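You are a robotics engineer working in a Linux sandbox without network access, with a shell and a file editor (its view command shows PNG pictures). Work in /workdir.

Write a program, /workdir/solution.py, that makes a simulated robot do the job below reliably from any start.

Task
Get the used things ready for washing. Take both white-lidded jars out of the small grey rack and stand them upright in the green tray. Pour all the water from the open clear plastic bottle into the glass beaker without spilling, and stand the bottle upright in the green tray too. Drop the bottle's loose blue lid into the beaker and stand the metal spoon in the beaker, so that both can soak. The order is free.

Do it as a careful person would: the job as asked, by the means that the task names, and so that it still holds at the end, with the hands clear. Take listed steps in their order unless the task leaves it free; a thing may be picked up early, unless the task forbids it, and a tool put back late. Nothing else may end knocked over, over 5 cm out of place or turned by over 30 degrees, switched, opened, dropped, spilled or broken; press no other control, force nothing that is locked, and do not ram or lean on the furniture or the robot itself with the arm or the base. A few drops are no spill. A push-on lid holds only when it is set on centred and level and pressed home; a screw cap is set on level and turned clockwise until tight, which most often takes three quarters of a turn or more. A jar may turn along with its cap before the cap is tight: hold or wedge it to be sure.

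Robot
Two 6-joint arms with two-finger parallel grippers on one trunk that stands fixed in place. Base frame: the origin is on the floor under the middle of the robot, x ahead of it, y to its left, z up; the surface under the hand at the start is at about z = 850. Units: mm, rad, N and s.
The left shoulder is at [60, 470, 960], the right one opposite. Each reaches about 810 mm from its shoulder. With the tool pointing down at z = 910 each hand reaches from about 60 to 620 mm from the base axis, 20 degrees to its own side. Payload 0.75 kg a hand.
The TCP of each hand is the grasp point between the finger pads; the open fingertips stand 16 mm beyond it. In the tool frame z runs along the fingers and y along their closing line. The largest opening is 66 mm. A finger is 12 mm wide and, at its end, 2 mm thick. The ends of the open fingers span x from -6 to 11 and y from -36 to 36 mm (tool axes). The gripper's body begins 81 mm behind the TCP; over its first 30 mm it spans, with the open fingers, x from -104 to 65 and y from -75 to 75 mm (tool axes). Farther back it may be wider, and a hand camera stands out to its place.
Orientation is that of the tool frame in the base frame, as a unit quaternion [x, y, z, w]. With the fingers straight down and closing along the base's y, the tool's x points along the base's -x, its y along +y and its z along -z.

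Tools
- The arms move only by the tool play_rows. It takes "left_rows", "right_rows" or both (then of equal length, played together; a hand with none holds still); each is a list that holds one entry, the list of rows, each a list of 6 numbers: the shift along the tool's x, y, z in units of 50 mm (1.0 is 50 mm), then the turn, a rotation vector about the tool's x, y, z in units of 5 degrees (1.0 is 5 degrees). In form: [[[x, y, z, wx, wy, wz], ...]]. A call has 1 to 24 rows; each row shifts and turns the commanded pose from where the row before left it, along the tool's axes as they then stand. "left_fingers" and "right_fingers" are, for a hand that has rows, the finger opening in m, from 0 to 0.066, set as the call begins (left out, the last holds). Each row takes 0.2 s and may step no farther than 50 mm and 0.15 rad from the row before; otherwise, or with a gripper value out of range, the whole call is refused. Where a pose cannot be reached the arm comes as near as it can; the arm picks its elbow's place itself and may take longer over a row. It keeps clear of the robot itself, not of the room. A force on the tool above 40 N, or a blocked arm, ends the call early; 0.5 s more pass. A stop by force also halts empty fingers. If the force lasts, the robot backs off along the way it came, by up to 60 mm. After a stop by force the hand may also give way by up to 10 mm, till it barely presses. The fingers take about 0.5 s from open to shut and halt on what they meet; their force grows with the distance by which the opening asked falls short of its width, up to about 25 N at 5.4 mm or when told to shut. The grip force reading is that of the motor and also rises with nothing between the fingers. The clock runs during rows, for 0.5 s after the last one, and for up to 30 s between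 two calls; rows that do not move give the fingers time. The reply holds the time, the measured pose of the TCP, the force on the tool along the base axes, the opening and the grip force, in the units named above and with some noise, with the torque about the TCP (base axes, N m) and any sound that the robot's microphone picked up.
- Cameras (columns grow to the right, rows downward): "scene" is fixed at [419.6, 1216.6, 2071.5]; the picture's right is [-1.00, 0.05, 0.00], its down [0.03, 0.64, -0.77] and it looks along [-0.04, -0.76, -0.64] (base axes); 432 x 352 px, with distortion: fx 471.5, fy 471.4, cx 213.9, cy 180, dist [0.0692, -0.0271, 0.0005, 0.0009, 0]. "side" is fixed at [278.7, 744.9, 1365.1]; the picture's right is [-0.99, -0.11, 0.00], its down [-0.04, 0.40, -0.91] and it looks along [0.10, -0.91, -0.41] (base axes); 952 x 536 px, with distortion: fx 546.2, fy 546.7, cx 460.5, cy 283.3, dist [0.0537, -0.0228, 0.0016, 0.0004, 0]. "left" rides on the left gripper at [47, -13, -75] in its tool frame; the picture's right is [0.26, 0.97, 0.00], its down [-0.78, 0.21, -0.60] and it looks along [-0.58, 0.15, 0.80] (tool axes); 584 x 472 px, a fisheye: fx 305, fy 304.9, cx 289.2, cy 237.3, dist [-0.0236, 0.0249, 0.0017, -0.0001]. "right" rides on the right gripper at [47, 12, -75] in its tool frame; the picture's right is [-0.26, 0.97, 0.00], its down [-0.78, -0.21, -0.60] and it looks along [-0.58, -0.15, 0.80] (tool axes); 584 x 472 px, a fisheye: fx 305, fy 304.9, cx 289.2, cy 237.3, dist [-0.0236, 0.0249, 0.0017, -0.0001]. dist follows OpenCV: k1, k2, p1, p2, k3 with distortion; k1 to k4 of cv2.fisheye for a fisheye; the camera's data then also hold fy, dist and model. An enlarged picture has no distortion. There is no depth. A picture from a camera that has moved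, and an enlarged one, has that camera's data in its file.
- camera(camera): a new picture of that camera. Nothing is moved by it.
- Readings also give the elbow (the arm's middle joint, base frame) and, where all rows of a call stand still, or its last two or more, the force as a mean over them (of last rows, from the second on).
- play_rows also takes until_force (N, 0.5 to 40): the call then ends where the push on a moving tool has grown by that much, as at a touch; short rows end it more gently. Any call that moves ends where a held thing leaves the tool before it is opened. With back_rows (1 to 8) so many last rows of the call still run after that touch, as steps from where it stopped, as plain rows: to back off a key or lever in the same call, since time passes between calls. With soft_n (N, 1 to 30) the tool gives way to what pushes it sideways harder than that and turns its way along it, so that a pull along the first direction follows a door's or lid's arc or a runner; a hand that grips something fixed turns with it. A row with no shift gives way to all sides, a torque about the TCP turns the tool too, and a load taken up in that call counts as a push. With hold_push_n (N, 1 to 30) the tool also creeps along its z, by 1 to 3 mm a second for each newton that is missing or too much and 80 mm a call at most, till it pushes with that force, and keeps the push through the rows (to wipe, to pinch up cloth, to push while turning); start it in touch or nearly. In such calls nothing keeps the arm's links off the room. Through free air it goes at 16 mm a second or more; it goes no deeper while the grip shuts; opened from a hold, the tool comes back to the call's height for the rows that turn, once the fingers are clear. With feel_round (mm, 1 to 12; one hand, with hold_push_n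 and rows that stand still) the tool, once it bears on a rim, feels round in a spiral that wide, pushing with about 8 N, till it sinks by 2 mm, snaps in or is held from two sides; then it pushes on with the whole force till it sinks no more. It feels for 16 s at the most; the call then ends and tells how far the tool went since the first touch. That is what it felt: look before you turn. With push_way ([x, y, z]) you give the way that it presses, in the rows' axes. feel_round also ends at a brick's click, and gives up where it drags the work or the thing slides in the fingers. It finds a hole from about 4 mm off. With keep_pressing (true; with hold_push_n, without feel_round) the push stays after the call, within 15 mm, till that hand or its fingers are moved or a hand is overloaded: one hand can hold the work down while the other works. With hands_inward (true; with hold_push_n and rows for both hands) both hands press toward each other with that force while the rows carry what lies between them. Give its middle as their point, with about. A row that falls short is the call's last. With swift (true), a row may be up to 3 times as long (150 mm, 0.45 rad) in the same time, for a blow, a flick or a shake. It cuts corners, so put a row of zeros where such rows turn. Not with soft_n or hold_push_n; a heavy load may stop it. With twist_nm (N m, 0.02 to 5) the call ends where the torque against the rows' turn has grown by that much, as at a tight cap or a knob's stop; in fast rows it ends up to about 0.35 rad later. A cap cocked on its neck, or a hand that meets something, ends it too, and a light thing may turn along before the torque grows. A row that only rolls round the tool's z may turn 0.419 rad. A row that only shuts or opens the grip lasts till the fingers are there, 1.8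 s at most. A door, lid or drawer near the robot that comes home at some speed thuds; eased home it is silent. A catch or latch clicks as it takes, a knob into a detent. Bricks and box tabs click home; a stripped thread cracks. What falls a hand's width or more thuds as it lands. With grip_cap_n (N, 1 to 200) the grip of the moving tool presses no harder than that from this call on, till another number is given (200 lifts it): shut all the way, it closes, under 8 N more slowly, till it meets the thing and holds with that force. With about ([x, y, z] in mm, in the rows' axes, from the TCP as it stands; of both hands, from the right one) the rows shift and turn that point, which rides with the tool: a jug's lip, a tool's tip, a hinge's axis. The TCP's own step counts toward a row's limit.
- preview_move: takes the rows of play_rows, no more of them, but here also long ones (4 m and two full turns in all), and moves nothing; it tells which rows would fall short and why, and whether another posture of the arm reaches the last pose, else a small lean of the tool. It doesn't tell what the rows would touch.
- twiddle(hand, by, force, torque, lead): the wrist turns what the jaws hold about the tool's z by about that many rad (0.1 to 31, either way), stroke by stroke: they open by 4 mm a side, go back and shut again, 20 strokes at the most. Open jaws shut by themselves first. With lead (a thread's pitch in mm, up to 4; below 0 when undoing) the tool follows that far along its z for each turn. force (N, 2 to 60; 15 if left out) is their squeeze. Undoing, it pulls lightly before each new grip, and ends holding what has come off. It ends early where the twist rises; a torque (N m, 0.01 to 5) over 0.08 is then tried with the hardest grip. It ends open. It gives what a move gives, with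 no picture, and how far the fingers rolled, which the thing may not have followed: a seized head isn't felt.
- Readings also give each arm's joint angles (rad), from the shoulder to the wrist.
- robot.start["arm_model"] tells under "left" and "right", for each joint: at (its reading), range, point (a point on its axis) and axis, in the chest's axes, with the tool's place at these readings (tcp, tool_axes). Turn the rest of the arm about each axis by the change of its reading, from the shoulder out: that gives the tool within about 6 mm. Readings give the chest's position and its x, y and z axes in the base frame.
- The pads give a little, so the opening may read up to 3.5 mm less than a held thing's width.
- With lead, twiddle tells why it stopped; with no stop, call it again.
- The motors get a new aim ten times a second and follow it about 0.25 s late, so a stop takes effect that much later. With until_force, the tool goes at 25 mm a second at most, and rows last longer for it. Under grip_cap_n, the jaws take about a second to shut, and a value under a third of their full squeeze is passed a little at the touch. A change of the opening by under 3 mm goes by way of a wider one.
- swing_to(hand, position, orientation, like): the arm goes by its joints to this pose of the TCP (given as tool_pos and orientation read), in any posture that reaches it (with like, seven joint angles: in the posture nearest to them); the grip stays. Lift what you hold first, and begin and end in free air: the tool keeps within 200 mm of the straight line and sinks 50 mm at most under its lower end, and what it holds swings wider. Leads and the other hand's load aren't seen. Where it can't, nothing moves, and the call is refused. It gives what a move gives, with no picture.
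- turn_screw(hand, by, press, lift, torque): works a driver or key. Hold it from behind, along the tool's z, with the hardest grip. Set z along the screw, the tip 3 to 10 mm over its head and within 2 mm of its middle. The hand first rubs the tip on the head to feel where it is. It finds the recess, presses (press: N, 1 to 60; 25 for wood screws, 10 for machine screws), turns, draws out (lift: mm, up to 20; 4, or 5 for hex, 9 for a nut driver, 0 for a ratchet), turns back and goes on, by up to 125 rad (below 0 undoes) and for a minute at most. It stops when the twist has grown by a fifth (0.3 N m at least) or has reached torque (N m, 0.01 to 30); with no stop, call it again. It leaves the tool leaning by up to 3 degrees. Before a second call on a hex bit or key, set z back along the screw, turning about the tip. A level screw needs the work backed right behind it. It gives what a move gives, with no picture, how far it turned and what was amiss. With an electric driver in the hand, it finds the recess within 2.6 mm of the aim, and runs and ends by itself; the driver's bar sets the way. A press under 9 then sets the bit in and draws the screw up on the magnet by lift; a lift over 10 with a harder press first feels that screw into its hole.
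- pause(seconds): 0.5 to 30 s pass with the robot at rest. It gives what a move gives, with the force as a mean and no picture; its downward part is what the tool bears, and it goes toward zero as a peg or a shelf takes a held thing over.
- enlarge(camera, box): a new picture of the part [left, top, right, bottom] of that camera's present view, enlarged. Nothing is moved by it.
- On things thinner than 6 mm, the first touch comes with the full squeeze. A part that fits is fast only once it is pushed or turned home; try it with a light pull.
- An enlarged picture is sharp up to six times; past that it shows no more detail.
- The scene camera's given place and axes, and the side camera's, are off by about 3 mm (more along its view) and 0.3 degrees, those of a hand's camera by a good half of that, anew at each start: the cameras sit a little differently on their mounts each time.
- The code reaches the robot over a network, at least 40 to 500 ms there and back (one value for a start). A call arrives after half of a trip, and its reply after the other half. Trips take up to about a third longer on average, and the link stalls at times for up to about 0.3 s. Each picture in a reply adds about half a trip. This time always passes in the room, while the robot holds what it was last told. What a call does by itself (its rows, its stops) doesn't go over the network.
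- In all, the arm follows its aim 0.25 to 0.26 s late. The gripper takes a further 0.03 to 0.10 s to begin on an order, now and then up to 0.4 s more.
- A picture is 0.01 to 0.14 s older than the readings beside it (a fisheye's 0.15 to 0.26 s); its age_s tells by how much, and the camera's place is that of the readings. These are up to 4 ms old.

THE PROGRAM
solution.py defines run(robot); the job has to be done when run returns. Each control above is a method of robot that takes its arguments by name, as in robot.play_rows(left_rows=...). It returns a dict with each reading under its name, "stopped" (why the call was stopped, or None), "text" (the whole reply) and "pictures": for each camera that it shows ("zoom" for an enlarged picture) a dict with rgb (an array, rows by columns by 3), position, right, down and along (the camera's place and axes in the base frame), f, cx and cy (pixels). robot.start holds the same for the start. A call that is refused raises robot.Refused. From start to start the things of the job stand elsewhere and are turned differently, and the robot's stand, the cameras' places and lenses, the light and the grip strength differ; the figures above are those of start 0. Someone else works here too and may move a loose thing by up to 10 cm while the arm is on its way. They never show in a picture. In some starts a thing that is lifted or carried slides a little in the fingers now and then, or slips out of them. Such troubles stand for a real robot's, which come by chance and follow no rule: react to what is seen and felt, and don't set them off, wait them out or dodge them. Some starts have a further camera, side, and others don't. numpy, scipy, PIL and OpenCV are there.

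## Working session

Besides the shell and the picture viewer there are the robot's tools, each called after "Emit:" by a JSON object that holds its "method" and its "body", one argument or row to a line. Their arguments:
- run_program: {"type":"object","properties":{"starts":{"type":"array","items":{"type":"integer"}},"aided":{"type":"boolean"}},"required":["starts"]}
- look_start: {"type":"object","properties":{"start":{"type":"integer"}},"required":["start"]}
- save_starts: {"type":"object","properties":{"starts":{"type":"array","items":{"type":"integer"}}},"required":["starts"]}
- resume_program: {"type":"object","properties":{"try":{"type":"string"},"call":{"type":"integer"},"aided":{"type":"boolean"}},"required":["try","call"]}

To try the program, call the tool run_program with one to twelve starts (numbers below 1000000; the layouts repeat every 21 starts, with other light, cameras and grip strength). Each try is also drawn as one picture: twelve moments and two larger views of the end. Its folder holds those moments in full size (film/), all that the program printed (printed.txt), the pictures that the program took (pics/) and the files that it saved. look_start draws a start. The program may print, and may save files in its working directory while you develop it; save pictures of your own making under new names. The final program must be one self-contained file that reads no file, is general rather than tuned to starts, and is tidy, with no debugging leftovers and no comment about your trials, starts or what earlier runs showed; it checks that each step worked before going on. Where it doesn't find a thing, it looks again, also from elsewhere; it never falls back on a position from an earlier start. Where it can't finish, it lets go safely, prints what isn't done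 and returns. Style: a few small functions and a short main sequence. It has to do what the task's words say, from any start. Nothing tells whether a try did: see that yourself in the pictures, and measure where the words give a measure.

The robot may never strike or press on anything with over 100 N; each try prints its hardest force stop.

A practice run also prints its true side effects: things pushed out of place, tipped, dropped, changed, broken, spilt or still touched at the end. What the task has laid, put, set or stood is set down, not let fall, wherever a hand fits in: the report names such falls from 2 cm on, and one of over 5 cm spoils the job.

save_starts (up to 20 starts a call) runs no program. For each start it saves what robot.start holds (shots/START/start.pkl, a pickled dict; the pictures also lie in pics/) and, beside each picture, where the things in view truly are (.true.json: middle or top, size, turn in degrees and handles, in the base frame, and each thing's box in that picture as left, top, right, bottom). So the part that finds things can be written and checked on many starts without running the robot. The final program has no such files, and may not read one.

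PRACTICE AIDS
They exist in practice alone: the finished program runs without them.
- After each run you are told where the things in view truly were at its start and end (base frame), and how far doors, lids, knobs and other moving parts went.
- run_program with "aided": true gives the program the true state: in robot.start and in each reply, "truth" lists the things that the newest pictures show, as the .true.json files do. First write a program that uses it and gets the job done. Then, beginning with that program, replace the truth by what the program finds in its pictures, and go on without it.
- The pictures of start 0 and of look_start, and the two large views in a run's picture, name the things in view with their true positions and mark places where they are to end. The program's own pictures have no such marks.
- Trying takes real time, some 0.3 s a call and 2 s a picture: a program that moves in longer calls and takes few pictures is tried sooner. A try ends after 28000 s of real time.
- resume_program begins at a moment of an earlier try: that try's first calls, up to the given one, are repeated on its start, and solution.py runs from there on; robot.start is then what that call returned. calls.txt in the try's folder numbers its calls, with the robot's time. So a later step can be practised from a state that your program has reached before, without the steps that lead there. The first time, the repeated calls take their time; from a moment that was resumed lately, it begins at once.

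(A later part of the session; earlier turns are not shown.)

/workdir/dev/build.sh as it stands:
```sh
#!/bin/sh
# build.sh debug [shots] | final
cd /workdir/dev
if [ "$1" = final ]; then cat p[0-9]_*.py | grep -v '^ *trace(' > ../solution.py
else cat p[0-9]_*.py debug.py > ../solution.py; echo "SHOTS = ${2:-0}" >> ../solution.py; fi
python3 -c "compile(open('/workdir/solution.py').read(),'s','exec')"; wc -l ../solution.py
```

```bash
cd /workdir/dev; cat p4_arm.py p5_map.py
```

```text
# -------------------------------------------------------------------------------------- arms

UPPER_ARM, FOREARM, TOOL = np.array([59.6, 0.0, 300.0]), 300.0, 199.8
# By how much a joint's aim has to lead it against friction, going down and going up.
FRICTION = np.array([[-0.003, -0.030, -0.011, -0.005, -0.008, -0.005],
                     [0.003, 0.009, 0.007, 0.005, 0.003, 0.007]])


def error_modes(side):
    """How an arm's errors (joint zeros, shift of its foot, place of its camera) come from unknowns of spread 1.

    Each arm has twelve, and both share two more, since the scene camera sees the whole bench a little shifted.
    """
    own = np.diag(np.r_[DEG * np.array([0.2, 0.15, 0.15, 3, 1.3, 2.5]), 2, 2, 0.8, 1.8, 1.8, 1.8])
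    own[[0, 7, 6], [3, 3, 4]] = -0.93 * DEG, 2.55 * side, 4.9
    return np.hstack([own * (side > 0), own * (side < 0), 8 * np.eye(12)[:, 6:8]])


def block(*spans):
    return grid(*[np.linspace(low, high, int((high - low) / 26) + 2) for low, high in spans])


def fingers(opening):
    """Points on each of the two fingers, in the tool frame."""
    tip, root = grid((-6, 0, 7), (0, 2), [16]), grid((-26, 0, 26), (0, 28), [-55])
    finger = np.linspace(tip, root, 6).reshape(-1, 3) + opening / 2 * Y
    return finger, finger * [1, -1, 1]


# The rest of the hand: the fingers' rail, the motors, the camera, and the bracket across from it.
HAND = np.vstack([block((-24, 24), (-75, 75), (-102, -81)), block((-40, 20), (-25, 25), (-180, -110)),
                  block((40, 64), (-22, 22), (-102, -76)), block((-112, -62), (-21, 21), (-148, -100))])


class Arm:
    """One arm. Joint angles are those that its motors read, poses are where the hand truly is."""

    def __init__(self, robot, name):
        model = robot.start["arm_model"][name]
        self.robot, self.name = robot, name
        self.shoulder = np.add(model["point"][1], robot.start["chest position"])
        self.mirror = np.sign(model["axis"][0][2])
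        self.limits = np.delete(model["range"], 2, 0).T
        self.limits[1, 2] = 2.8            # bent further, the elbow brings the hand against the shoulder
        self.modes = error_modes(np.sign(self.shoulder[1]))
        self.errors = np.zeros(len(self.modes))
        self.extra_friction = np.zeros((2, 6))
        self.sightings = []
        self.held = self.grip = None       # what the hand holds, and the hand's pose in that thing's frame
        self.read(robot.start)
        self.aim = self.joints
        self.camera = robot.start["pictures"][name]
        self.mount = inverse(self.links(self.joints)[1]) @ camera_frame(self.camera)

    def read(self, reply):
        self.joints = np.delete(reply[f"{self.name}_joint angles"], 2)
        self.width, self.squeeze = reply[f"{self.name}_width"], reply[f"{self.name}_finger_force"]

    def links(self, q):
        """Poses of the elbow and of the tool for an arm without errors."""
        m = self.mirror
        elbow = (shift(self.shoulder) @ turn(Z, m * q[..., 0]) @ turn(Y, q[..., 1])
                 @ shift(UPPER_ARM) @ turn(Y, q[..., 2]))
        wrist = turn(Z, m * q[..., 3]) @ turn(Y, q[..., 4]) @ turn(Z, m * q[..., 5])
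        return elbow, elbow @ shift(FOREARM * Z) @ wrist @ shift(TOOL * Z)

    def pose(self, q=None, errors=None):
        q = self.joints if q is None else q
        errors = self.errors if errors is None else errors
        return shift(errors[6:9]) @ self.links(q + errors[:6])[1]

    def camera_pose(self, q, errors):
        return self.pose(q, errors) @ shift(errors[9:]) @ self.mount

    def calibrated(self):
        """Whether its camera has seen enough of the things, from two postures at least."""
        return len(self.sightings) >= 5 and len({tuple(sighting[0]) for sighting in self.sightings}) >= 2

    def cargo(self):
        return placed(inverse(self.grip), self.held.kind.hull)

    def body(self, q, opening):
        """Points on the hand and along the forearm, and how thick the arm is round them."""
        hand = np.vstack([*fingers(opening), HAND])
        forearm = placed(self.links(q)[0], np.outer([300, 250, 200, 150], Z))
        return np.concatenate([placed(self.pose(q), hand), forearm], -2), np.r_[np.zeros(len(hand)), [45] * 4]

    def strain(self, q):
        """What each series of joint angles costs; infinite if the arm cannot go through it."""
        room = np.minimum(q - self.limits[0], self.limits[1] - q).min(-1)
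        elbow, wrist = q[..., 2], np.abs(q[..., 4])
        cost = (30 * np.maximum(0.35 - room, 0) ** 2 + 35 * np.maximum(1.2 - elbow, 0) ** 3
                + 10 * np.maximum(0.6 - wrist, 0) ** 2 + 0.2 * q[..., 3] ** 2 + 0.05 * q[..., 5] ** 2)
        smooth = (np.abs(np.diff(q, axis=-2)) < 0.6).all((-1, -2))
        return np.where(((room > 0.08) & (elbow > 0.55) & (wrist > 0.2)).all(-1) & smooth, cost.max(-1), np.inf)

    def lean(self, poses):
        """By how much a bottle of water in this hand leans, at each pose of the hand."""
        if not (self.held and self.held.kind is BOTTLE):
            return np.zeros(poses.shape[:-2])
        return np.arccos(np.minimum((poses @ inverse(self.grip))[..., 2, 2], 1))

    def view(self):
        """The hand camera's last view, seen from the tool frame, without what the fingers hide."""
        camera = self.camera
        view = View(camera, layers(camera["rgb"]))
        rows, columns = np.indices(view.clear.shape[:2])
        view.clear[np.hypot(columns - camera["cx"], rows - camera["cy"]) > 1.04 * camera["f"]] = 0
        view.frame = self.mount
        for finger in fingers(self.width - 3):
            view.hide(np.vstack([finger + X, finger[-6:] * [1, 1.2, 1.45]]))
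        if self.held:
            view.hide(self.cargo())
        return view

    def picture(self):
        self.read(self.robot.pause(seconds=0.5))
        self.camera = self.robot.camera(camera=self.name)["pictures"][self.name]
        view = self.view()
        view.frame = self.camera_pose(self.joints, self.errors)
        return view

    def solve(self, pose, flip):
        """Joint angles for the pose, with the wrist bent down (flip 1) or up (-1); NaN if too far."""
        pose = shift(-self.errors[6:9]) @ pose
        wrist = origin(pose) - TOOL * pose[..., :3, 2] - self.shoulder
        upper, crank = length(UPPER_ARM), np.arctan2(UPPER_ARM[0], UPPER_ARM[2])
        cosine = (length(wrist) ** 2 - upper ** 2 - FOREARM ** 2) / (2 * upper * FOREARM)
        bend = np.arccos(np.where(np.abs(cosine) < 1, cosine, np.nan))
        lean = (np.arctan2(length(wrist[..., :2]), wrist[..., 2])
                - np.arctan2(FOREARM * np.sin(bend), upper + FOREARM * np.cos(bend)))
        rest = turn(Y, -lean - bend) @ turn(Z, -bearing(wrist)) @ pose
        q = np.stack([self.mirror * bearing(wrist), lean - crank, bend + crank,
                      self.mirror * np.arctan2(flip * rest[..., 1, 2], flip * rest[..., 0, 2]),
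                      flip * np.arccos(np.clip(rest[..., 2, 2], -1, 1)),
                      self.mirror * np.arctan2(flip * rest[..., 2, 1], -flip * rest[..., 2, 0])], -1)
        return wrap(q - self.errors[:6])

    def friction(self, q):
        """The leads for going down and up; the shoulder lifts the harder the farther the arm is out."""
        lead, forearm = FRICTION.copy(), q[1] + q[2]
        reach = 0.86 * np.sin(q[1] + 0.2) + 0.6 * np.sin(forearm) + 0.14 * np.sin(forearm + q[4] * np.cos(q[3]))
        lead[0, 1] *= max(reach, 0.3)
        return lead + self.extra_friction

    def timed(self, path, speed):
        """One set of joint angles for each row, starting and ending softly."""
        tools = self.links(path)[1]
        steps = inverse(tools[:-1]) @ tools[1:]
        rows = np.max([length(origin(steps)) / 32, length(rotation_vector(steps)) / 0.1,
                       np.abs(np.diff(path, axis=0)).max(1) / 0.14], 0) / speed
        rows = np.r_[0, np.cumsum(rows)]
        count = int(rows[-1]) + 3
        pace = np.cumsum(np.minimum(np.minimum(np.arange(count), np.arange(count)[::-1]) + 1, 3))
        return np.stack([np.interp(pace / pace[-1] * rows[-1], rows, joint) for joint in path.T], -1)

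    def play(self, aims, opening=None):
        """Command the joint angles row by row; returns why the robot stopped, if it did."""
        options = {} if opening is None else {f"{self.name}_fingers": opening / 1000}
        for first in range(0, len(aims), 24):
            part = aims[first:first + 24]
            tools = self.links(np.vstack([self.aim, part]))[1]
            steps = inverse(tools[:-1]) @ tools[1:]
            rows = np.hstack([origin(steps) / 50, rotation_vector(steps) / (5 * DEG)])
            reply = self.robot.play_rows(**{f"{self.name}_rows": [rows.tolist()]}, **options)
            self.read(reply)
            self.aim = self.joints if reply["stopped"] else part[-1]
            if reply["stopped"]:
                return reply["stopped"]
            if "out of reach" in reply["text"] or np.abs(self.aim - self.joints).max() > 0.15:
                self.aim = self.joints
                return self.swing(self.aim) or "it fell short"
        return None

    def follow(self, path, speed=1.0, opening=None):
        """Go through the joint angles, with each joint's aim leading it by its friction."""
        start, way = self.joints, np.zeros(6, int)
        lead, last, aims = self.aim - start, start, []
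        wanted = lead.copy()
        path = self.timed(np.vstack([start, path]), speed)
        for q in np.vstack([path, path[-1]]):
            moving = np.abs(q - last) > 0.002
            way = np.where(moving, np.sign(q - last), way)
            last = np.where(moving, q, last)
            down, up = self.friction(q)
            wanted = np.where(way > 0, up, np.where(way < 0, down, wanted))
            lead = lead + np.clip(wanted - lead, -0.015, 0.015)
            aims.append(q + lead)
        stopped = self.play(np.array(aims), opening)
        if not stopped:
            miss = np.clip(path[-1] - self.joints, -0.01, 0.01)
            self.extra_friction += 0.7 * miss * [way < 0, way > 0]
        return stopped

    def settle(self, q):
        """Correct what friction has left of the way to the joint angles."""
        for _ in range(2):
            if length(origin(self.pose(q) - self.pose())) > 3:
                self.follow(q[None])

    def swing(self, q):
        """Command the joint angles outright, whereas rows only add to the last command."""
        tool = self.links(q)[1]
        reply = self.robot.swing_to(hand=self.name, position=origin(tool).tolist(), like=np.insert(q, 2, 0).tolist(),
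                                    orientation=Rotation.from_matrix(tool[:3, :3]).as_quat().tolist())
        self.read(reply)
        self.aim = self.joints if reply["stopped"] else q
        return reply["stopped"]

    def relax(self):
        """Stop pressing on whatever the hand has met."""
        self.play(self.joints[None])

    def open(self, opening):
        self.play(self.aim[None], opening)


# --------------------------------------------------------------------------------------- map

# The fixed equipment, as boxes from the rack's place: control panel, cell, crucibles, mixer, dispenser.
EQUIPMENT = np.array([[[177, -730, 120], [400, -475, 290]], [[150, -705, 140], [400, -605, 270]],
                      [[310, -2000, 0], [900, 2000, 900]], [[240, -2000, 0], [900, -440, 900]],
                      [[240, 140, 0], [900, 2000, 900]], [[75, -725, 0], [155, -595, 45]],
                      [[-55, -1100, 0], [400, -790, 170]], [[110, 170, 0], [400, 480, 230]]], float)
STAND = np.array([[[-2000, -2000, 0], [2000, 2000, BENCH - 8]], [[-2000, -2000, 0], [190, 2000, BENCH + 45]]])
SHARED = error_modes(1).shape[1]


class Map:
    """Where the things are. Each place at which a thing has stood is a mark for calibrating the arms."""

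    def __init__(self, robot):
        self.robot, self.arms = robot, [Arm(robot, "left"), Arm(robot, "right")]
        self.things = [Thing("tray", TRAY), Thing("rack", RACK), Thing("beaker", BEAKER), Thing("lid", LID),
                       Thing("bottle", BOTTLE), Thing("first jar", JAR), Thing("second jar", JAR), Thing("spoon", SPOON)]
        self.tray, self.rack, self.beaker, self.lid, self.bottle, *self.jars, self.spoon = self.things
        self.boxes, self.view = STAND, None
        self.marks = np.zeros((0, 3))      # the middles of the things, as first given
        self.spreads = np.zeros(0)         # how far off these may be
        self.unknowns = np.zeros(SHARED)   # of the arms' errors, and by how many spreads each mark is off

    def standing(self, *but):
        return [thing for thing in self.things if thing.pose is not None and thing not in but]

    def holder(self, thing):
        return next((arm for arm in self.arms if arm.held is thing), None)

    def gaps(self, points, thickness, *but):
        """For each obstacle, how near the points (... x n x 3) come to it."""
        x, y, z = np.ascontiguousarray(np.moveaxis(points, -1, 0), np.float32)
        boxes = [np.maximum.reduce([abs(v - (a + b) / 2) - (b - a) / 2 for v, a, b in zip((x, y, z), *box.tolist())])
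                 for box in self.boxes]
        return (np.stack(boxes + [thing.distance(points) for thing in self.standing(*but)], -2) - thickness).min(-1)

    def put(self, thing, pose, spread):
        thing.pose = shift(origin(pose)) @ turn(Z, bearing(pose[:3, 0]) if thing.kind.headings else 0)
        thing.mark = len(self.marks)
        self.marks = np.vstack([self.marks, origin(pose) + thing.kind.middle])
        self.spreads = np.r_[self.spreads, spread]
        self.unknowns = np.r_[self.unknowns, 0, 0]
        if thing is self.rack and len(self.boxes) == len(STAND):
            self.boxes = np.vstack([STAND, EQUIPMENT + origin(pose)])

    def places(self, unknowns):
        return self.marks + self.spreads[:, None] * unknowns[SHARED:].reshape(-1, 2) @ [X, Y]

    def grounded(self, thing, pose, view):
        """The pose, moved to stand on what is under it: along the line of sight if that is steep."""
        ray = origin(pose - view.frame) + thing.kind.middle
        holders = [holder for holder in self.standing(thing) if holder in (self.tray, self.rack)]
        rise = BENCH + 4 * any(holder.margin(origin(pose)) > 10 for holder in holders) - pose[2, 3]
        return shift([*ray[:2] * rise * ray[2] / (ray[2] ** 2 + 0.1 * ray @ ray), rise]) @ pose

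    def likely(self, thing, poses):
        """How likely the thing is at each pose: not in anything else, and less so where it was not found."""
        feet = origin(poses)[:, None]
        allowed = self.things if thing in (self.tray, self.rack) else [thing]
        gaps = self.gaps(feet + [thing.kind.middle, 125 * Z], min(thing.kind.size[1] - 8, 20), *allowed)[:, len(STAND):]
        doubts = (length(feet - thing.doubts) < 25).sum(1)
        if thing.kind is JAR and thing.mark is None and self.rack.pose is not None:
            doubts += self.rack.margin(origin(poses)) < 0
        return (gaps > 0).all(1) * 0.75 ** doubts

    def seek(self, thing, view, centre, reach, spread):
        """Search the view widely for the thing, and put it where it is found."""
        pose, score = search(view, thing.kind, shift([*centre[:2], BENCH + 2]), reach, weigh=partial(self.likely, thing))
        trace('  seek', thing, score, pose, view)
        if score > thing.kind.enough + 0.05:
            self.put(thing, self.grounded(thing, pose, view), spread)
        return score > thing.kind.enough + 0.05

    def survey(self):
        """Look with the scene camera for the things whose places are not known."""
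        view = scene_view(self.robot, grid(*WORK_AREA.T, [BENCH, BENCH + 100]), 1.0)
        for thing in self.things:
            if thing.pose is None and not thing.done and not self.holder(thing):
                self.seek(thing, view, WORK_AREA.mean(0), (WORK_AREA[1] - WORK_AREA[0]) / 2, 1.5)

    def glance(self, thing):
        """How far from its place the scene camera sees the thing; NaN if it does not see it near there."""
        reach = 110 + thing.kind.size[0]
        view = scene_view(self.robot, origin(thing.pose) + grid((-reach, reach), (-reach, reach), (0, 100)), 1.0)
        pose, score = search(view, thing.kind, thing.pose, 110, weigh=partial(self.likely, thing))
        trace('  seek', thing, score, pose, view)
        return length(origin(pose - thing.pose)) if score > thing.kind.enough else np.nan

    def adjust(self):
        """Fit the arms' errors and the marks to all that the hand cameras have seen."""
        tables = [(arm, *map(np.array, zip(*arm.sightings))) for arm in self.arms if arm.sightings]

        def misses(unknowns):
            places, out = self.places(unknowns), [unknowns]
            for arm, q, mark, seen, weight in tables:
                camera = arm.camera_pose(q, arm.modes @ unknowns[:SHARED])
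                out.append(((placed(inverse(camera), places[mark, None]) - seen[:, None]) @ weight).ravel())
            return np.concatenate(out)

        self.unknowns = least_squares(misses, self.unknowns, loss="cauchy", f_scale=2, ftol=1e-3, max_nfev=20).x
        for arm in self.arms:
            arm.errors = arm.modes @ self.unknowns[:SHARED]
        for thing in self.standing():
            place = self.places(self.unknowns)[thing.mark] - thing.kind.middle
            thing.pose = shift(place - origin(thing.pose)) @ thing.pose

    def in_sight(self, view):
        return [thing for thing in self.standing()
                if view.away(thing.pose) < 520 and view.shown(thing.kind, thing.pose) > 0.6]

    def calibrate(self, arm, view):
        """Measure the things that are where they should be; returns their poses in the camera's frame."""
        seen = {}
        for thing in self.in_sight(view):
            away = view.away(thing.pose)
            pose, score = search(view, thing.kind, thing.pose, 4 + 0.015 * away, 0.05 * away, 4 * DEG,
                                 lambda poses: 1 / (1 + (view.aside(poses, thing.pose) / 20) ** 2))
            trace('  see', thing, score, pose, view)
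            if score > thing.kind.enough:
                seen[thing] = inverse(view.frame) @ pose
                middle = placed(seen[thing], thing.kind.middle[None])[0]
                along = np.outer(middle, middle) / (middle @ middle)
                weight = ((np.eye(3) - along) / (0.5 + 0.003 * away)
                          + along / (away * (0.004 + 0.0015 * away / thing.kind.size[1])))
                arm.sightings.append((arm.joints, thing.mark, middle, weight))
        self.adjust()
        view.frame = arm.camera_pose(arm.joints, arm.errors)
        return seen

    def look(self, arm):
        """Look with the arm's camera, improve its calibration, follow what has moved; returns the things seen."""
        view = self.view = arm.picture()
        if not arm.calibrated():
            earlier = list(arm.sightings)
            view.align(self.standing(), 1.5 * DEG, 6)
            view.align(self.standing(), 0.5 * DEG, 3)
            self.calibrate(arm, view)
            arm.sightings = earlier
        seen = self.calibrate(arm, view)
        if not arm.calibrated():
            return list(seen)
        for thing, local in seen.items():
            pose, away = self.grounded(thing, view.frame @ local, view), view.away(thing.pose)
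            if away < 300 and length(origin(pose - thing.pose)) > 2 + 0.015 * away:
                self.put(thing, pose, 4)
            elif away < 300 and thing.kind.headings:
                thing.pose = shift(origin(thing.pose)) @ turn(Z, bearing(pose[:3, 0]))
        missing = [thing for thing in self.in_sight(view) if thing not in seen and view.away(thing.pose) < 380]
        return list(seen) + [thing for thing in missing if self.seek(thing, view, origin(thing.pose), 115, 4)]
```

```bash
cd /workdir/dev; cat p6_moves.py p7_job.py
```

```text
# ------------------------------------------------------------------------------------- moves

OPEN = 66.0
HEADINGS = np.arange(0, 360, 12) * DEG


class Move:
    """A series of poses of a hand, the posture in which its arm takes them, and what that costs."""

    def __init__(self, arm, poses=None, flip=1, cost=np.inf):
        self.arm, self.poses, self.flip, self.cost = arm, poses, flip, cost

    def path(self):
        path = np.nan if self.poses is None else self.arm.solve(self.poses, self.flip)
        if np.isnan(path).any():
            raise Failed(f"the {self.arm.name} arm does not get there")
        return path


def crowding(gaps):
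    """What it costs to come this near to the obstacles."""
    return np.where(gaps.min(-1) > 2, (np.maximum(25 - gaps, 0) ** 2).sum(-1) / 80, np.inf)


def choose(world, arm, moves, opening, ignore=(), cost=0.0):
    """The best of the moves (n x k poses of the hand) by posture, clearance and the given cost."""
    paths = np.array([arm.solve(moves, 1), arm.solve(moves, -1)])
    strains = (arm.strain(paths) + 0.15 * np.nan_to_num(length(paths[:, :, 0] - arm.joints))
               + 0.5 * (paths[:, :, 0, 4] * arm.joints[4] < 0))
    best, flips, costs = Move(arm), strains.argmin(0), strains.min(0) + cost
    for batch in np.array_split(np.argsort(costs), len(costs) // 12 + 1):
        batch = batch[costs[batch] < best.cost - 0.5]
        if not len(batch):
            break
        total = costs[batch] + crowding(world.gaps(*arm.body(paths[flips[batch], batch], opening), *ignore).min(1))
        if total.min() < best.cost:
            index = batch[np.argmin(total)]
            best = Move(arm, moves[index], 1 - 2 * flips[index], total.min())
    return best


def holds(arm, thing):
    width = 2 * thing.kind.size[1]
    return arm.squeeze > 5 and (1 < arm.width < 14 if thing.kind is SPOON else width - 9 < arm.width < width + 4)


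def verify(arm, stopped):
    if arm.held and not holds(arm, arm.held):
        raise Failed(f"the {arm.held.name} slipped out of the fingers")
    if stopped:
        raise Failed(f"the {arm.name} arm was stopped ({stopped})")


def go(arm, path, speed=1.0, opening=None):
    """Go through the joint angles. Rows cannot take the wrist through its straight posture, a swing can."""
    straight = np.flatnonzero(np.abs(path[:-1, 4]) < 0.18)
    if len(straight):
        verify(arm, arm.follow(path[:max(straight[0], 1)], speed, opening))
        path = path[straight[-1] + 1:]
        verify(arm, arm.swing(path[0]))
    verify(arm, arm.follow(path, speed, opening))


def travel(world, arm, goal):
    """Go to the joint angles by the joints, rising and drawing in as far as it takes to keep clear."""
    ways = []
    for rise, draw in grid((0, 0.12, 0.25, 0.4, 0.6), (0, 0.7, 1.4)):
        detour = rise * np.array([0, -1, draw, 0, 0, 0])
        corners = np.clip([arm.joints, arm.joints + detour, goal + detour, goal], *arm.limits)
        ways.append(np.vstack([np.linspace(corners[i], corners[i + 1], count) for i, count in enumerate((5, 36, 5))]))
    ways = np.array(ways)
    tools, gaps = arm.pose(ways), world.gaps(*arm.body(ways, arm.width))
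    lean = arm.lean(tools).max(1)
    costs = length(np.diff(origin(tools), axis=1)).sum(1) / 200 + np.where(lean < 50 * DEG, 15 * lean ** 2, np.inf)
    if arm.held:
        gaps = np.minimum(gaps, world.gaps(placed(tools, arm.cargo()), 0))
    nearest = np.minimum(gaps[:, 0], gaps[:, -1])
    costs += crowding(gaps.min(1) + np.maximum(5 - nearest, 0))
    if costs.min() == np.inf:
        raise Failed(f"the {arm.name} arm has no clear way")
    go(arm, ways[np.argmin(costs)], 0.8 if arm.held else 1.0)


def park(world, arm):
    """Move the hand out to its own side, where it hides nothing."""
    side = np.sign(arm.shoulder[1])
    pose = shift(arm.shoulder + [15, side * 340, 190]) @ attitude(side * np.pi / 2, (50 if arm.held else 90) * DEG)
    if length(origin(arm.pose() - pose)) > 40:
        travel(world, arm, arm.solve(pose, 1))
        arm.swing(arm.aim)


def take_over(world, arm):
    for other in world.arms:
        if other is not arm:
            park(world, other)


def look_at(world, arm, point, pitch, things=()):
    """Look at the point from about this pitch, with the things in sight; returns the things seen."""
    tilts, asides = np.arange(25, 111, 12) * DEG, np.linspace(-0.6, 0.6, 5)
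    heading, tilt, aside, back = grid(HEADINGS, tilts, asides, (130, 190, 260)).T
    poses = shift(point) @ attitude(heading, tilt) @ shift(-back[:, None] * (Z - 0.25 * X + np.outer(aside, Y)))
    view = arm.view()
    hidden = sum(1 - view.shown(thing.kind, inverse(poses) @ thing.pose) for thing in things)
    cost = ((tilt - pitch) / 0.2) ** 2 + np.abs(back - 190) / 100 + np.abs(aside) + 8 * hidden
    move = choose(world, arm, poses[:, None], arm.width, cost=np.where(arm.lean(poses) < 32 * DEG, cost, np.inf))
    if move.cost == np.inf:
        return []
    take_over(world, arm)
    travel(world, arm, move.path()[0])
    return world.look(arm)


def prepare(world, arm):
    """Calibrate the arm by looking at the things nearest to it, steeply and slantwise."""
    things = sorted(world.standing(), key=lambda thing: length(origin(thing.pose) - arm.shoulder))
    for group, pitch in ((things[:4], 85), (things[1:6], 55), (things[:3], 65), (things[2:], 75)):
        if group and not arm.calibrated():
            look_at(world, arm, np.mean([origin(thing.pose) for thing in group], 0), pitch * DEG, group)


def approaches(poses, grip):
    """For each pose of a thing: the hand faces its middle, comes along its fingers to the grip, and lifts it."""
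    hands = (poses @ grip)[:, None]
    facing = poses[:, None] @ shift(-grip[0, 3] * X) @ grip @ shift(-90 * Z)
    return np.concatenate([facing, hands @ shift(np.outer([-60, -30, 0], Z)), shift(np.outer([20, 45], Z)) @ hands], 1)


def deliveries(poses, grip):
    """For each pose of a thing: the hand lowers it there in two steps, and draws back along its fingers."""
    return approaches(poses, grip)[:, ::-1]


def spun(poses):
    """Each pose of a round thing at every heading."""
    return (shift(origin(poses)).reshape(-1, 1, 4, 4) @ turn(Z, HEADINGS)).reshape(-1, 4, 4)


# ------------------------------------------------------------------------------ pick and place

def gripped_at(point, pitches, tips=False, rolls=(0,)):
    """Poses of a hand that has the point between its pads, or its fingertips down at it."""
    return [shift(np.add(point, 7 * np.cos(pitch) * tips * Z)) @ attitude(0, pitch, roll) @ shift(-16 * tips * Z)
            for pitch, roll in grid(pitches, rolls) * DEG]


GRIPS = {JAR: gripped_at((0, 0, 46), (28, 40, 52, 66, 80)),
         BOTTLE: gripped_at((0, 0, 42), (25, 32, 40)) + gripped_at((0, 0, 52), [20]),
         LID: gripped_at((0, 0, 0), (90, 75, 60), tips=True),
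         SPOON: [grip for x, pitch in ((-15, 45), (-16, 56), (-20, 67), (-26, 78), (-30, 90))
                 for grip in gripped_at((x, 0, -2), [pitch], tips=True, rolls=(0, 180))]}
GRIPS[EMPTY_BOTTLE] = GRIPS[BOTTLE]
HAND_OVER = 12.0        # what it costs to pass a thing on by way of the bench
HOPELESS = 60.0         # what it costs if there is no way at all


def nearest_arm(world, point):
    return min(world.arms, key=lambda arm: length(arm.shoulder - point))


def locate(world, thing):
    """Find the thing if its place is not known: with the scene camera, then with the hands."""
    if world.holder(thing):
        return
    if thing.pose is None:
        take_over(world, None)
        world.survey()
    for point in grid((370, 560), (190, 10, -170, -350), [BENCH]):
        if thing.pose is None:
            arm = nearest_arm(world, point)
            prepare(world, arm)
            look_at(world, arm, point, 70 * DEG)
            world.seek(thing, world.view, point, 130, 4)
    if thing.pose is None:
        raise Failed(f"the {thing.name} is not to be seen")


def confirm(world, arm, thing, pitch=62 * DEG):
    """See with this hand where the thing is now, or else find it afresh."""
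    locate(world, thing)
    if thing not in look_at(world, arm, origin(thing.pose) + thing.kind.middle, pitch, [thing]):
        thing.doubt()
        locate(world, thing)


def ways_to_take(world, thing):
    """Each arm's best approach for each grip, with that grip. The spoon turns as askew fingers shut."""
    if world.holder(thing):
        return [(Move(world.holder(thing), cost=0), world.holder(thing).grip)]
    poses, cost = spun(thing.pose), 0
    if thing.kind is SPOON:
        skews = np.array([0, -12, 12]) * DEG
        poses, cost = thing.pose @ shift(-22 * X) @ turn(Z, skews) @ shift(22 * X), 12 * np.abs(skews)
    ways = [(choose(world, arm, approaches(poses, grip), OPEN, [thing], np.inf if arm.held else cost), grip)
            for arm in world.arms for grip in GRIPS[thing.kind]]
    return sorted(ways, key=lambda way: way[0].cost)


def plan_pick(world, thing, later):
    """The approach and the grip that cost least, together with what is to be done with the thing later."""
    least, best = np.inf, None
    for move, grip in ways_to_take(world, thing):
        cost = move.cost + later(move.arm, grip) if move.cost < least else np.inf
        if cost < least:
            least, best = cost, (move, grip)
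    if not best:
        if thing.pose is not None:
            thing.doubt()
        raise Failed(f"there is no way to take the {thing.name}")
    trace('plan', thing, least, *best)
    return best


def between_fingers(arm, thing):
    """Whether the thing is still in place. Only for the spoon does the grip's width not tell."""
    return thing.kind is not SPOON or (search(arm.picture(), SPOON_CLOSE_UP, thing.pose, 6, swivel=8 * DEG)[1]
                                       > SPOON_CLOSE_UP.enough)


def grasp(thing, move, grip):
    """Make the approach, shut the fingers on the thing and lift it."""
    arm, path = move.arm, move.path()
    go(arm, path[:4], 0.5, 36 if thing.kind is SPOON else min(2 * thing.kind.size[1] + 24, OPEN))
    trace('reach', thing, arm, path[3])
    if thing.kind in (LID, SPOON):
        arm.relax()
    else:
        arm.settle(path[3])
    if between_fingers(arm, thing):
        arm.open(0)
    trace('grasp', thing, arm, path[3])
    thing.pose = None
    if not holds(arm, thing):
        arm.open(OPEN)
        go(arm, path[2::-1], 0.5)
        raise Failed(f"the fingers missed the {thing.name}")
    arm.held, arm.grip = thing, grip
    go(arm, path[4:], 0.4)


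def pick(world, thing, later):
    """Take the thing up, once it has been seen in its place from close by; returns the arm that holds it."""
    for _ in range(5):
        if not world.holder(thing):
            locate(world, thing)
            prepare(world, plan_pick(world, thing, later)[0].arm)
            locate(world, thing)
            (move, grip), planned = plan_pick(world, thing, later), thing.pose
            take_over(world, move.arm)
            travel(world, move.arm, move.path()[0])
            if thing not in world.look(move.arm):
                confirm(world, move.arm, thing, 80 * DEG)
            if thing.moved(planned) < 12:
                move.poses = thing.pose @ inverse(planned) @ move.poses
                travel(world, move.arm, move.path()[0])
                grasp(thing, move, grip)
        if world.holder(thing):
            return world.holder(thing)
    raise Failed(f"the {thing.name} is not where it is seen from afar")


def carry(world, arm, target, plan):
    """Bring what the hand holds to the start of the planned move; plan again if the target has moved."""
    confirm(world, arm, target)
    for tries in range(4):
        move, planned = plan(arm, arm.grip), target.pose
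        travel(world, arm, move.path()[0])
        world.look(arm)
        if not tries and world.glance(target) > 10:
            confirm(world, arm, target)
        elif target.moved(planned) < 7:
            return move
    raise Failed(f"the {target.name} does not stay in place")


def release(move):
    """Lower what the hand holds by the move, let go of it and draw back."""
    arm, path = move.arm, move.path()
    go(arm, path[:3], 0.33)
    kind = arm.held.kind
    if kind in (LID, SPOON):
        arm.settle(path[2])
    else:
        arm.relax()
    trace({'lid': 'drop', 'spoon': 'dip'}.get(arm.held.name, 'stand'), arm.held, arm, path[2])
    arm.held = None
    arm.open(min(arm.width + (11 if kind is LID else 18), OPEN))
    go(arm, path[3:], 0.45)
    arm.open(OPEN)


def plan_stand(world, arm, grip, thing, spots, cost=0.0):
    """The best way to stand the thing on one of the spots, pressing it down a little."""
    cost = cost + crowding(world.gaps(spots[:, None] + thing.kind.hull, 8, thing, world.tray)[:, 1:])
    free = cost < np.inf
    if not free.any():
        return Move(arm)
    moves = deliveries(spun(shift(spots[free] - 4 * Z)), grip)
    return choose(world, arm, moves, 2 * thing.kind.size[1] + 14, [thing], np.repeat(cost[free], len(HEADINGS)))


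def plan_bench(world, arm):
    """The best way to stand what the arm holds on the open bench, in good reach of the other arm."""
    spots = grid(np.arange(330, 540, 35), np.arange(-280, 290, 35), [BENCH])
    if world.tray.pose is not None:
        spots = spots[world.tray.margin(spots) < -60]
    cost = np.abs(length(spots - arm.shoulder * [1, -1, 1]) - 520) / 40
    return plan_stand(world, arm, arm.grip, arm.held, spots, cost)


def stand(world, move):
    """Set what the hand holds down by the move, and see that it stands."""
    arm, thing = move.arm, move.arm.held
    release(move)
    world.put(thing, shift(4 * Z) @ move.poses[2] @ inverse(arm.grip), 4)
    if thing not in world.look(arm):
        confirm(world, arm, thing, 80 * DEG)


def put_aside(world, arm):
    """Set down on the bench what the hand still holds."""
    if arm.held:
        move = plan_bench(world, arm)
        travel(world, arm, move.path()[0])
        stand(world, move)


# -------------------------------------------------------------------------------------- tray

def tray_spots(world, thing, count):
    long, wide = TRAY.size[:2] - TRAY.wall - thing.kind.size[0] - 14
    return placed(world.tray.pose, grid(np.linspace(-long, long, 2 * count - 1), np.linspace(-wide, wide, count), [4]))


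def allot(world, first):
    """The spot, in the tray's frame, where the first thing leaves the best room for those that follow."""
    things = [first] + [jar for jar in world.standing(first) if jar.kind is JAR and not jar.done]
    ways = {thing: ways_to_take(world, thing) for thing in things}

    @lru_cache(None)
    def cost(*places):
        """What it costs to bring the last thing to its spot, with the earlier ones on theirs."""
        *earlier, (thing, spot) = places
        trial, least = copy(world), HOPELESS
        trial.things = world.things + [Thing(other.name, other.kind, shift(at), slack=4) for other, at in earlier]
        for take, grip in ways[thing]:
            fetch = min(take.cost, HAND_OVER)
            if fetch < least:
                least = min(least, fetch + plan_stand(trial, take.arm, grip, thing, np.array([spot])).cost)
        return least

    least, best = np.inf, None
    choices = product(*[[(thing, tuple(spot)) for spot in tray_spots(world, thing, 3)] for thing in things])
    for places in sorted(choices, key=lambda places: sum(map(cost, places))):
        costs = list(map(cost, places))
        for count in range(1, len(places)):
            if sum(costs) < least - 1:
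                costs[count] = cost(*places[:count + 1])
        if sum(costs) < least - 1:
            least, best = sum(costs), places[0][1]
    trace('allot', least, cost.cache_info().currsize)
    return origin(inverse(world.tray.pose) @ shift(best))


def plan_tray(world, arm, grip, thing, spot):
    """The best way to stand the thing in the tray, near its allotted spot."""
    spots = tray_spots(world, thing, 5)
    return plan_stand(world, arm, grip, thing, spots, length(spots - placed(world.tray.pose, spot[None])) / 4)


def in_tray(world, thing):
    locate(world, world.tray)
    locate(world, thing)
    thing.done = not world.holder(thing) and world.tray.margin(origin(thing.pose)) > thing.kind.size[0]
    return thing.done


def stand_in_tray(world, thing):
    """Stand the thing in the tray; the other arm takes it over from the bench if that one reaches better."""
    def plan(arm, grip):
        move = plan_tray(world, arm, grip, thing, spot)
        trace('tray', move.cost, spot)
        return move if move.cost < patience else plan_bench(world, arm)

    for patience in (HAND_OVER, 3 * HAND_OVER, 100):
        if in_tray(world, thing):
            return
        spot = allot(world, thing)
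        arm = pick(world, thing, lambda arm, grip: min(plan_tray(world, arm, grip, thing, spot).cost, patience))
        stand(world, carry(world, arm, world.tray, plan))
    if not in_tray(world, thing):
        raise Failed(f"no arm gets the {thing.name} to the tray")


def check_in_tray(world, thing):
    """See that the thing still stands in the tray, and stand it there again if not."""
    take_over(world, None)
    if thing.done and not world.glance(thing) < 10:
        thing.done = False
        confirm(world, nearest_arm(world, origin(thing.pose)), thing, 80 * DEG)
        stand_in_tray(world, thing)


# ------------------------------------------------------------------------------------ beaker

LIP = np.array([16.3, 0, 94])
TILTS = np.linspace(0, 135, 19)
LIP_OVER_RIM = np.interp(TILTS, (0, 30, 45, 60, 75, 90, 110), (118, 96, 70, 50, 35, 26, 21))


def check_beaker(world, arm, what, test):
    """Look into the beaker till the test, given the views and the beaker's pose, finds what should be in it."""
    views = []
    for pitch in (80, 60, 95, 68):
        confirm(world, arm, world.beaker, pitch * DEG)
        views.append(world.view)
        if test(views, world.beaker.pose):
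            return
    raise Failed(f"the {what} is not seen in the beaker")


def water_risen(views, beaker):
    surface = fit(views[-1:], WATER, lambda values: beaker @ shift(values + 42 * Z), (1, 1, 26), 2.0)[0]
    trace('  water', surface[2, 3] - BENCH)
    return surface[2, 3] > BENCH + 40


def lid_afloat(views, beaker):
    score = fit(views[-1:], LID, lambda values: beaker @ shift(values + 26 * Z), (14, 14, 24), 3.0)[1]
    trace('  lid', score)
    return score > 0.25


def handle_on_rim(views, beaker):
    """It takes two views to tell a handle that leans on the rim from one that lies behind the beaker."""
    def leaning(values):
        rim = beaker @ turn(Z, values[:, 0] / 30) @ shift(np.outer(28 + values[:, 1], X) + 94 * Z)
        return rim @ turn((values[:, 2:] / 50 + [0, 0.5]) @ [X, Y])

    trace('  handle', len(views) > 1 and fit(views[-2:], HANDLE, leaning, (95, 6, 14, 14), 4.0)[1])
    return len(views) > 1 and fit(views[-2:], HANDLE, leaning, (95, 6, 14, 14), 4.0)[1] > HANDLE.enough


def plan_pour(world, arm, grip):
    """The best way to tip the bottle over the beaker, with its lip just inside the near rim."""
    way, spin = grid(HEADINGS, np.array([-90, -75, -60, -45, 45, 60, 75, 90]) * DEG).T[..., None]
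    lips = shift(np.outer(LIP_OVER_RIM + BEAKER.size[2], Z) - 10 * X) @ turn(Y, TILTS * DEG) @ shift(-LIP)
    return choose(world, arm, world.beaker.pose @ turn(Z, way) @ lips @ turn(Z, spin) @ grip, 51, [world.bottle])


def pour(world, bottle):
    """Empty the bottle into the beaker, in one go so that no water runs down its side."""
    for thing in (world.tray, world.beaker, bottle):
        locate(world, thing)
    spot = allot(world, bottle)
    arm = pick(world, bottle, lambda arm, grip: plan_pour(world, arm, grip).cost
               + min(plan_tray(world, arm, grip, bottle, spot).cost, HAND_OVER))
    path = carry(world, arm, world.beaker, partial(plan_pour, world)).path()
    go(arm, path[TILTS < 65], 0.7)
    trace('pour', bottle, arm, path[8])
    go(arm, path[TILTS > 65], 0.6)
    world.robot.pause(seconds=3)
    trace('pour', bottle, arm, path[18])
    go(arm, path[::-1], 0.8)
    bottle.kind = EMPTY_BOTTLE
    check_beaker(world, arm, "poured water", water_risen)


def plan_drop(world, arm, grip):
    """The best way to hold the lid just over the beaker's mouth."""
    moves = deliveries(spun(shift((BEAKER.size[2] + 10) * Z) @ world.beaker.pose), grip)
    return choose(world, arm, moves, 54, [world.lid])


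def plan_dip(world, arm, grip):
    """The best way to lower the spoon, bowl first, to the bottom of the beaker, and to draw back from it."""
    heading, lean = grid(HEADINGS, np.array([-10, 0, 10]) * DEG).T
    spoons = world.beaker.pose @ shift(63 * Z) @ turn(Z, heading) @ turn(Y, np.pi / 2 + lean) @ shift([-25, 0, -7])
    down = spoons[:, None] @ shift(np.outer([-110, -55, 0], X)) @ grip
    moves = np.concatenate([down, down[:, -1:] @ shift(np.outer([-35, -70], Z))], 1)
    return choose(world, arm, moves, 24, [world.spoon], 3 * np.abs(lean))


def put_in_beaker(world, thing, plan):
    locate(world, world.beaker)
    arm = pick(world, thing, lambda arm, grip: plan(world, arm, grip).cost)
    release(carry(world, arm, world.beaker, partial(plan, world)))
    return arm


def drop_in_beaker(world, lid):
    check_beaker(world, put_in_beaker(world, lid, plan_drop), "lid", lid_afloat)
    lid.done = True


def stand_in_beaker(world, spoon):
    locate(world, spoon)
    world.beaker.kind = BEAKER
    arm = put_in_beaker(world, spoon, plan_dip)
    world.beaker.kind = BEAKER_WITH_SPOON
    check_beaker(world, arm, "spoon", handle_on_rim)
    spoon.done = True


# --------------------------------------------------------------------------------------- job

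def recover(world):
    """After a mishap: forget what has left the fingers, and lift the hands off the bench."""
    for arm in world.arms:
        if not (arm.held and holds(arm, arm.held)):
            arm.held = None
            arm.open(OPEN)
        if arm.pose()[2, 3] < BENCH + 130:
            arm.follow(arm.joints[None] - [0, 0.17, 0, 0, 0, 0], 0.5)


def succeeds(world, step, thing):
    """Do a step, and try again after a mishap."""
    for _ in range(4):
        try:
            step(world, thing)
            return True
        except (Failed, world.robot.Refused) as error:
            print(f"Trouble: {error}")
            trace('trouble')
            recover(world)
    return False


def attempt(world, task, step, thing):
    if not succeeds(world, step, thing):
        print(f"Not done: {task}")
        for arm in world.arms:
            succeeds(world, put_aside, arm)


def run(robot):
    world = Map(robot)
    trace('world', world)
    for arm in world.arms:
        arm.swing(arm.aim)
    for thing in world.things:
        attempt(world, f"find the {thing.name}", locate, thing)
    attempt(world, "pour the water into the beaker", pour, world.bottle)
    for thing in (world.bottle, *world.jars):
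        attempt(world, f"stand the {thing.name} in the tray", stand_in_tray, thing)
    attempt(world, "drop the lid into the beaker", drop_in_beaker, world.lid)
    attempt(world, "stand the spoon in the beaker", stand_in_beaker, world.spoon)
    for thing in (world.bottle, *world.jars):
        attempt(world, f"keep the {thing.name} in the tray", check_in_tray, thing)
    attempt(world, "move the hands clear", take_over, None)
```

```bash
cd /workdir/dev; wc -l a.txt b.txt; grep -e FAIL -e Trouble a.txt b.txt | cut -c1-300; cat stress.py
```

```text
  40 a.txt
  39 b.txt
  79 total
# the whole job on a fake robot with perfect sight: finds planning dead ends.  stress.py first last [wild]
import tv; from tv import *
import io,contextlib,traceback
NM=dict(zip(['tray','rack','beaker','lid','first jar','second jar','bottle','spoon'],KN))
S={}
class Robot(Fake):
    class Refused(Exception): pass
    def pause(self,**k): pass
tv.FRICTION*=0
def play(self,aims,opening=None):
    S['rows']+=len(aims)+3; self.joints=self.aim=aims[-1]; S['elbow']=min(S['elbow'],aims[:,2].min())
    if opening is not None:
        self.width,self.squeeze=opening,0
        if opening==0:
            for n,P in S['true'].items():
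                if n not in('tray','rack','beaker') and P is not None and length((origin(self.pose())-placed(P,np.array([[-22.*(n=='spoon'),0,0]]))[0])[:2])<16:
                    self.width,self.squeeze=(6 if n=='spoon' else 2*S['things'][n].kind.size[1]-2),20; S['held'][self.name]=(n,inverse(self.pose())@P); S['true'][n]=None; break
        elif self.name in S['held']:
            n,rel=S['held'].pop(self.name); P=self.pose()@rel
            if n in('lid','spoon'): S['in'].append(n)
            else: S['true'][n]=shift([*origin(P)[:2],BENCH+4*(Thing('',TRAY,S['true']['tray']).margin(origin(P))>0)])
    return None
def swing(self,q): self.joints=self.aim=q
def view(self):
    if 'view' not in self.__dict__ or True:
        v=copy(S['v'][self.name]); v.clear=v.clear.copy(); v.frame=self.mount
        for finger in fingers(self.width-3): v.hide(np.vstack([finger+X,finger[-6:]*[1,1.2,1.45]]))
        if self.held: v.hide(self.cargo())
    return v
_view=Arm.view
def noisy(P): return shift([*S['rng'].normal(0,1,2),0])@P
def look(self,arm):
    S['rows']+=8; v=self.view=arm.view(); v.frame=arm.camera_pose(arm.joints,arm.errors); seen=[]
    for t in self.in_sight(v):
        P=S['true'][t.name]
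        if P is not None and v.shown(t.kind,P)>0.6:
            seen.append(t); arm.sightings.append((arm.joints,))
            if length(origin(P-t.pose))>5: self.put(t,noisy(P),4)
    return seen
def seek(self,t,view,centre,reach,spread):
    P=S['true'][t.name]
    if P is not None: self.put(t,noisy(P),1)
    return P is not None
def survey(self):
    S['rows']+=40
    for t in self.things:
        if t.pose is None and not t.done and not self.holder(t): seek(self,t,0,0,0,0)
def disturb(n):
    W=S['world']; t=S['things'][n]
    for _ in range(50):
        a=S['rng'].uniform(0,7); P=shift(S['rng'].uniform(50,100)*np.array([np.cos(a),np.sin(a),0]))@S['true'][n]; pts=placed(P,t.kind.hull)
        others=[Thing('',S['things'][m].kind,Q) for m,Q in S['true'].items() if Q is not None and m!=n]
        if min(o.margin(pts).max()*-1 for o in others)>15 and W.gaps(pts+10*Z,0)[1:10].min()>15 and pts[:,0].min()>235 and min(Thing('',t.kind,P).margin(origin(o.pose))*-1 for o in others)>15:
            S['true'][n]=P; S['log'].append('moved %s to %s'%(n,origin(P)[:2].round())); return
def trace(tag,*a):
    if tag=='world':
        W=S['world']=a[0]; S['things']={t.name:t for t in W.things}; u=S['rng'].normal(size=SHARED)
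        for arm in W.arms: arm.errors=arm.modes@u; S['v'][arm.name]=_view(arm)
        for arm in W.arms:
            v=S['v'][arm.name]; v.clear[:]=1; r,c=np.indices(v.clear.shape[:2]); v.clear[np.hypot(c-arm.camera['cx'],r-arm.camera['cy'])>1.04*arm.camera['f']]=0
        off=shift([*W.arms[0].modes[6:8,-2:]@u[-2:],0]); S['true']={n:off@P for n,P in S['true'].items()}
    if tag=='plan':
        if S['log'][-1:]!=['%s:%s'%(a[0].name[:3],a[2].arm.name[0])]: S['log'].append('%s:%s'%(a[0].name[:3],a[2].arm.name[0]))
    if tag=='allot': S['log'].append('a%.0f/%d'%a)
    if tag=='tray': S['log'].append('t%.0f'%a[0])
    if tag=='reach' and S['move']==a[0].name: disturb(S['move']); S['move']=None
    if tag=='grasp' and S['move'] in('tray','beaker') and S['rng'].random()<0.5 and a[0].name=='bottle': disturb(S['move']); S['move']=None
tv.trace=trace; Arm.play=play; Arm.swing=swing; Arm.view=view; Map.look=look; Map.seek=seek; Map.survey=survey
Map.glance=lambda self,t: np.nan if S['true'][t.name] is None else length(origin(S['true'][t.name]-t.pose))
tv.between_fingers=lambda arm,t: length(origin(S['true'][t.name]-t.pose))<10
tv.water_risen=tv.lid_afloat=lambda *a: True
tv.handle_on_rim=lambda v,b: len(v)>1
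def one(seed,wild):
    s=seed%21; rng=np.random.default_rng(seed); T=tposes(s)
    S.update(rng=rng,true={n:T[m] for n,m in NM.items()},held={},v={},log=[],rows=0,elbow=9,move=rng.choice(['bottle','lid','tray','beaker']) if wild else rng.choice(['spoon','-'])); S['in']=[]
    f=io.StringIO(); t0=time.time()
    with contextlib.redirect_stdout(f):
        try: tv.run(Robot(s))
        except Exception: print(traceback.format_exc())
    tray=Thing('',TRAY,S['true']['tray']); ok=len(S['in'])==2 and all(S['true'][n] is not None and tray.margin(origin(S['true'][n]))>20 for n in('bottle','first jar','second jar'))
    tr=[l for l in f.getvalue().split('\n') if l and 'missed' not in l]
    print(seed,'L%d'%s,'ok' if ok else 'FAIL',' '.join(S['log']),'elbow %.2f'%S['elbow'],'%.0fs'%(time.time()-t0),'; '.join(dict.fromkeys(tr))[:600],flush=True)
if __name__=='__main__':
    for seed in range(int(sys.argv[1]),int(sys.argv[2])): one(seed,len(sys.argv)>3)
```

```bash
cd /workdir/dev; sleep 560; wc -l a.txt b.txt; grep -e FAIL -e Trouble a.txt b.txt | cut -c1-300; ls s1.* s2.* 2>/dev/null
```

```text
   75 a.txt
   76 b.txt
  151 total
s1.out
```

```bash
cd /workdir/dev; ./build.sh final; python3 -m pyflakes ../solution.py 2>&1 | head; grep -n "trace" ../solution.py; awk 'length>130' ../solution.py | wc -l; sleep 240; cat s1.out; ls s1.* s2.*
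```

```text
1238 ../solution.py
python3.13: No module named pyflakes
0
ok 168 fail 0
s1.out
s1.txt
s2.out
```

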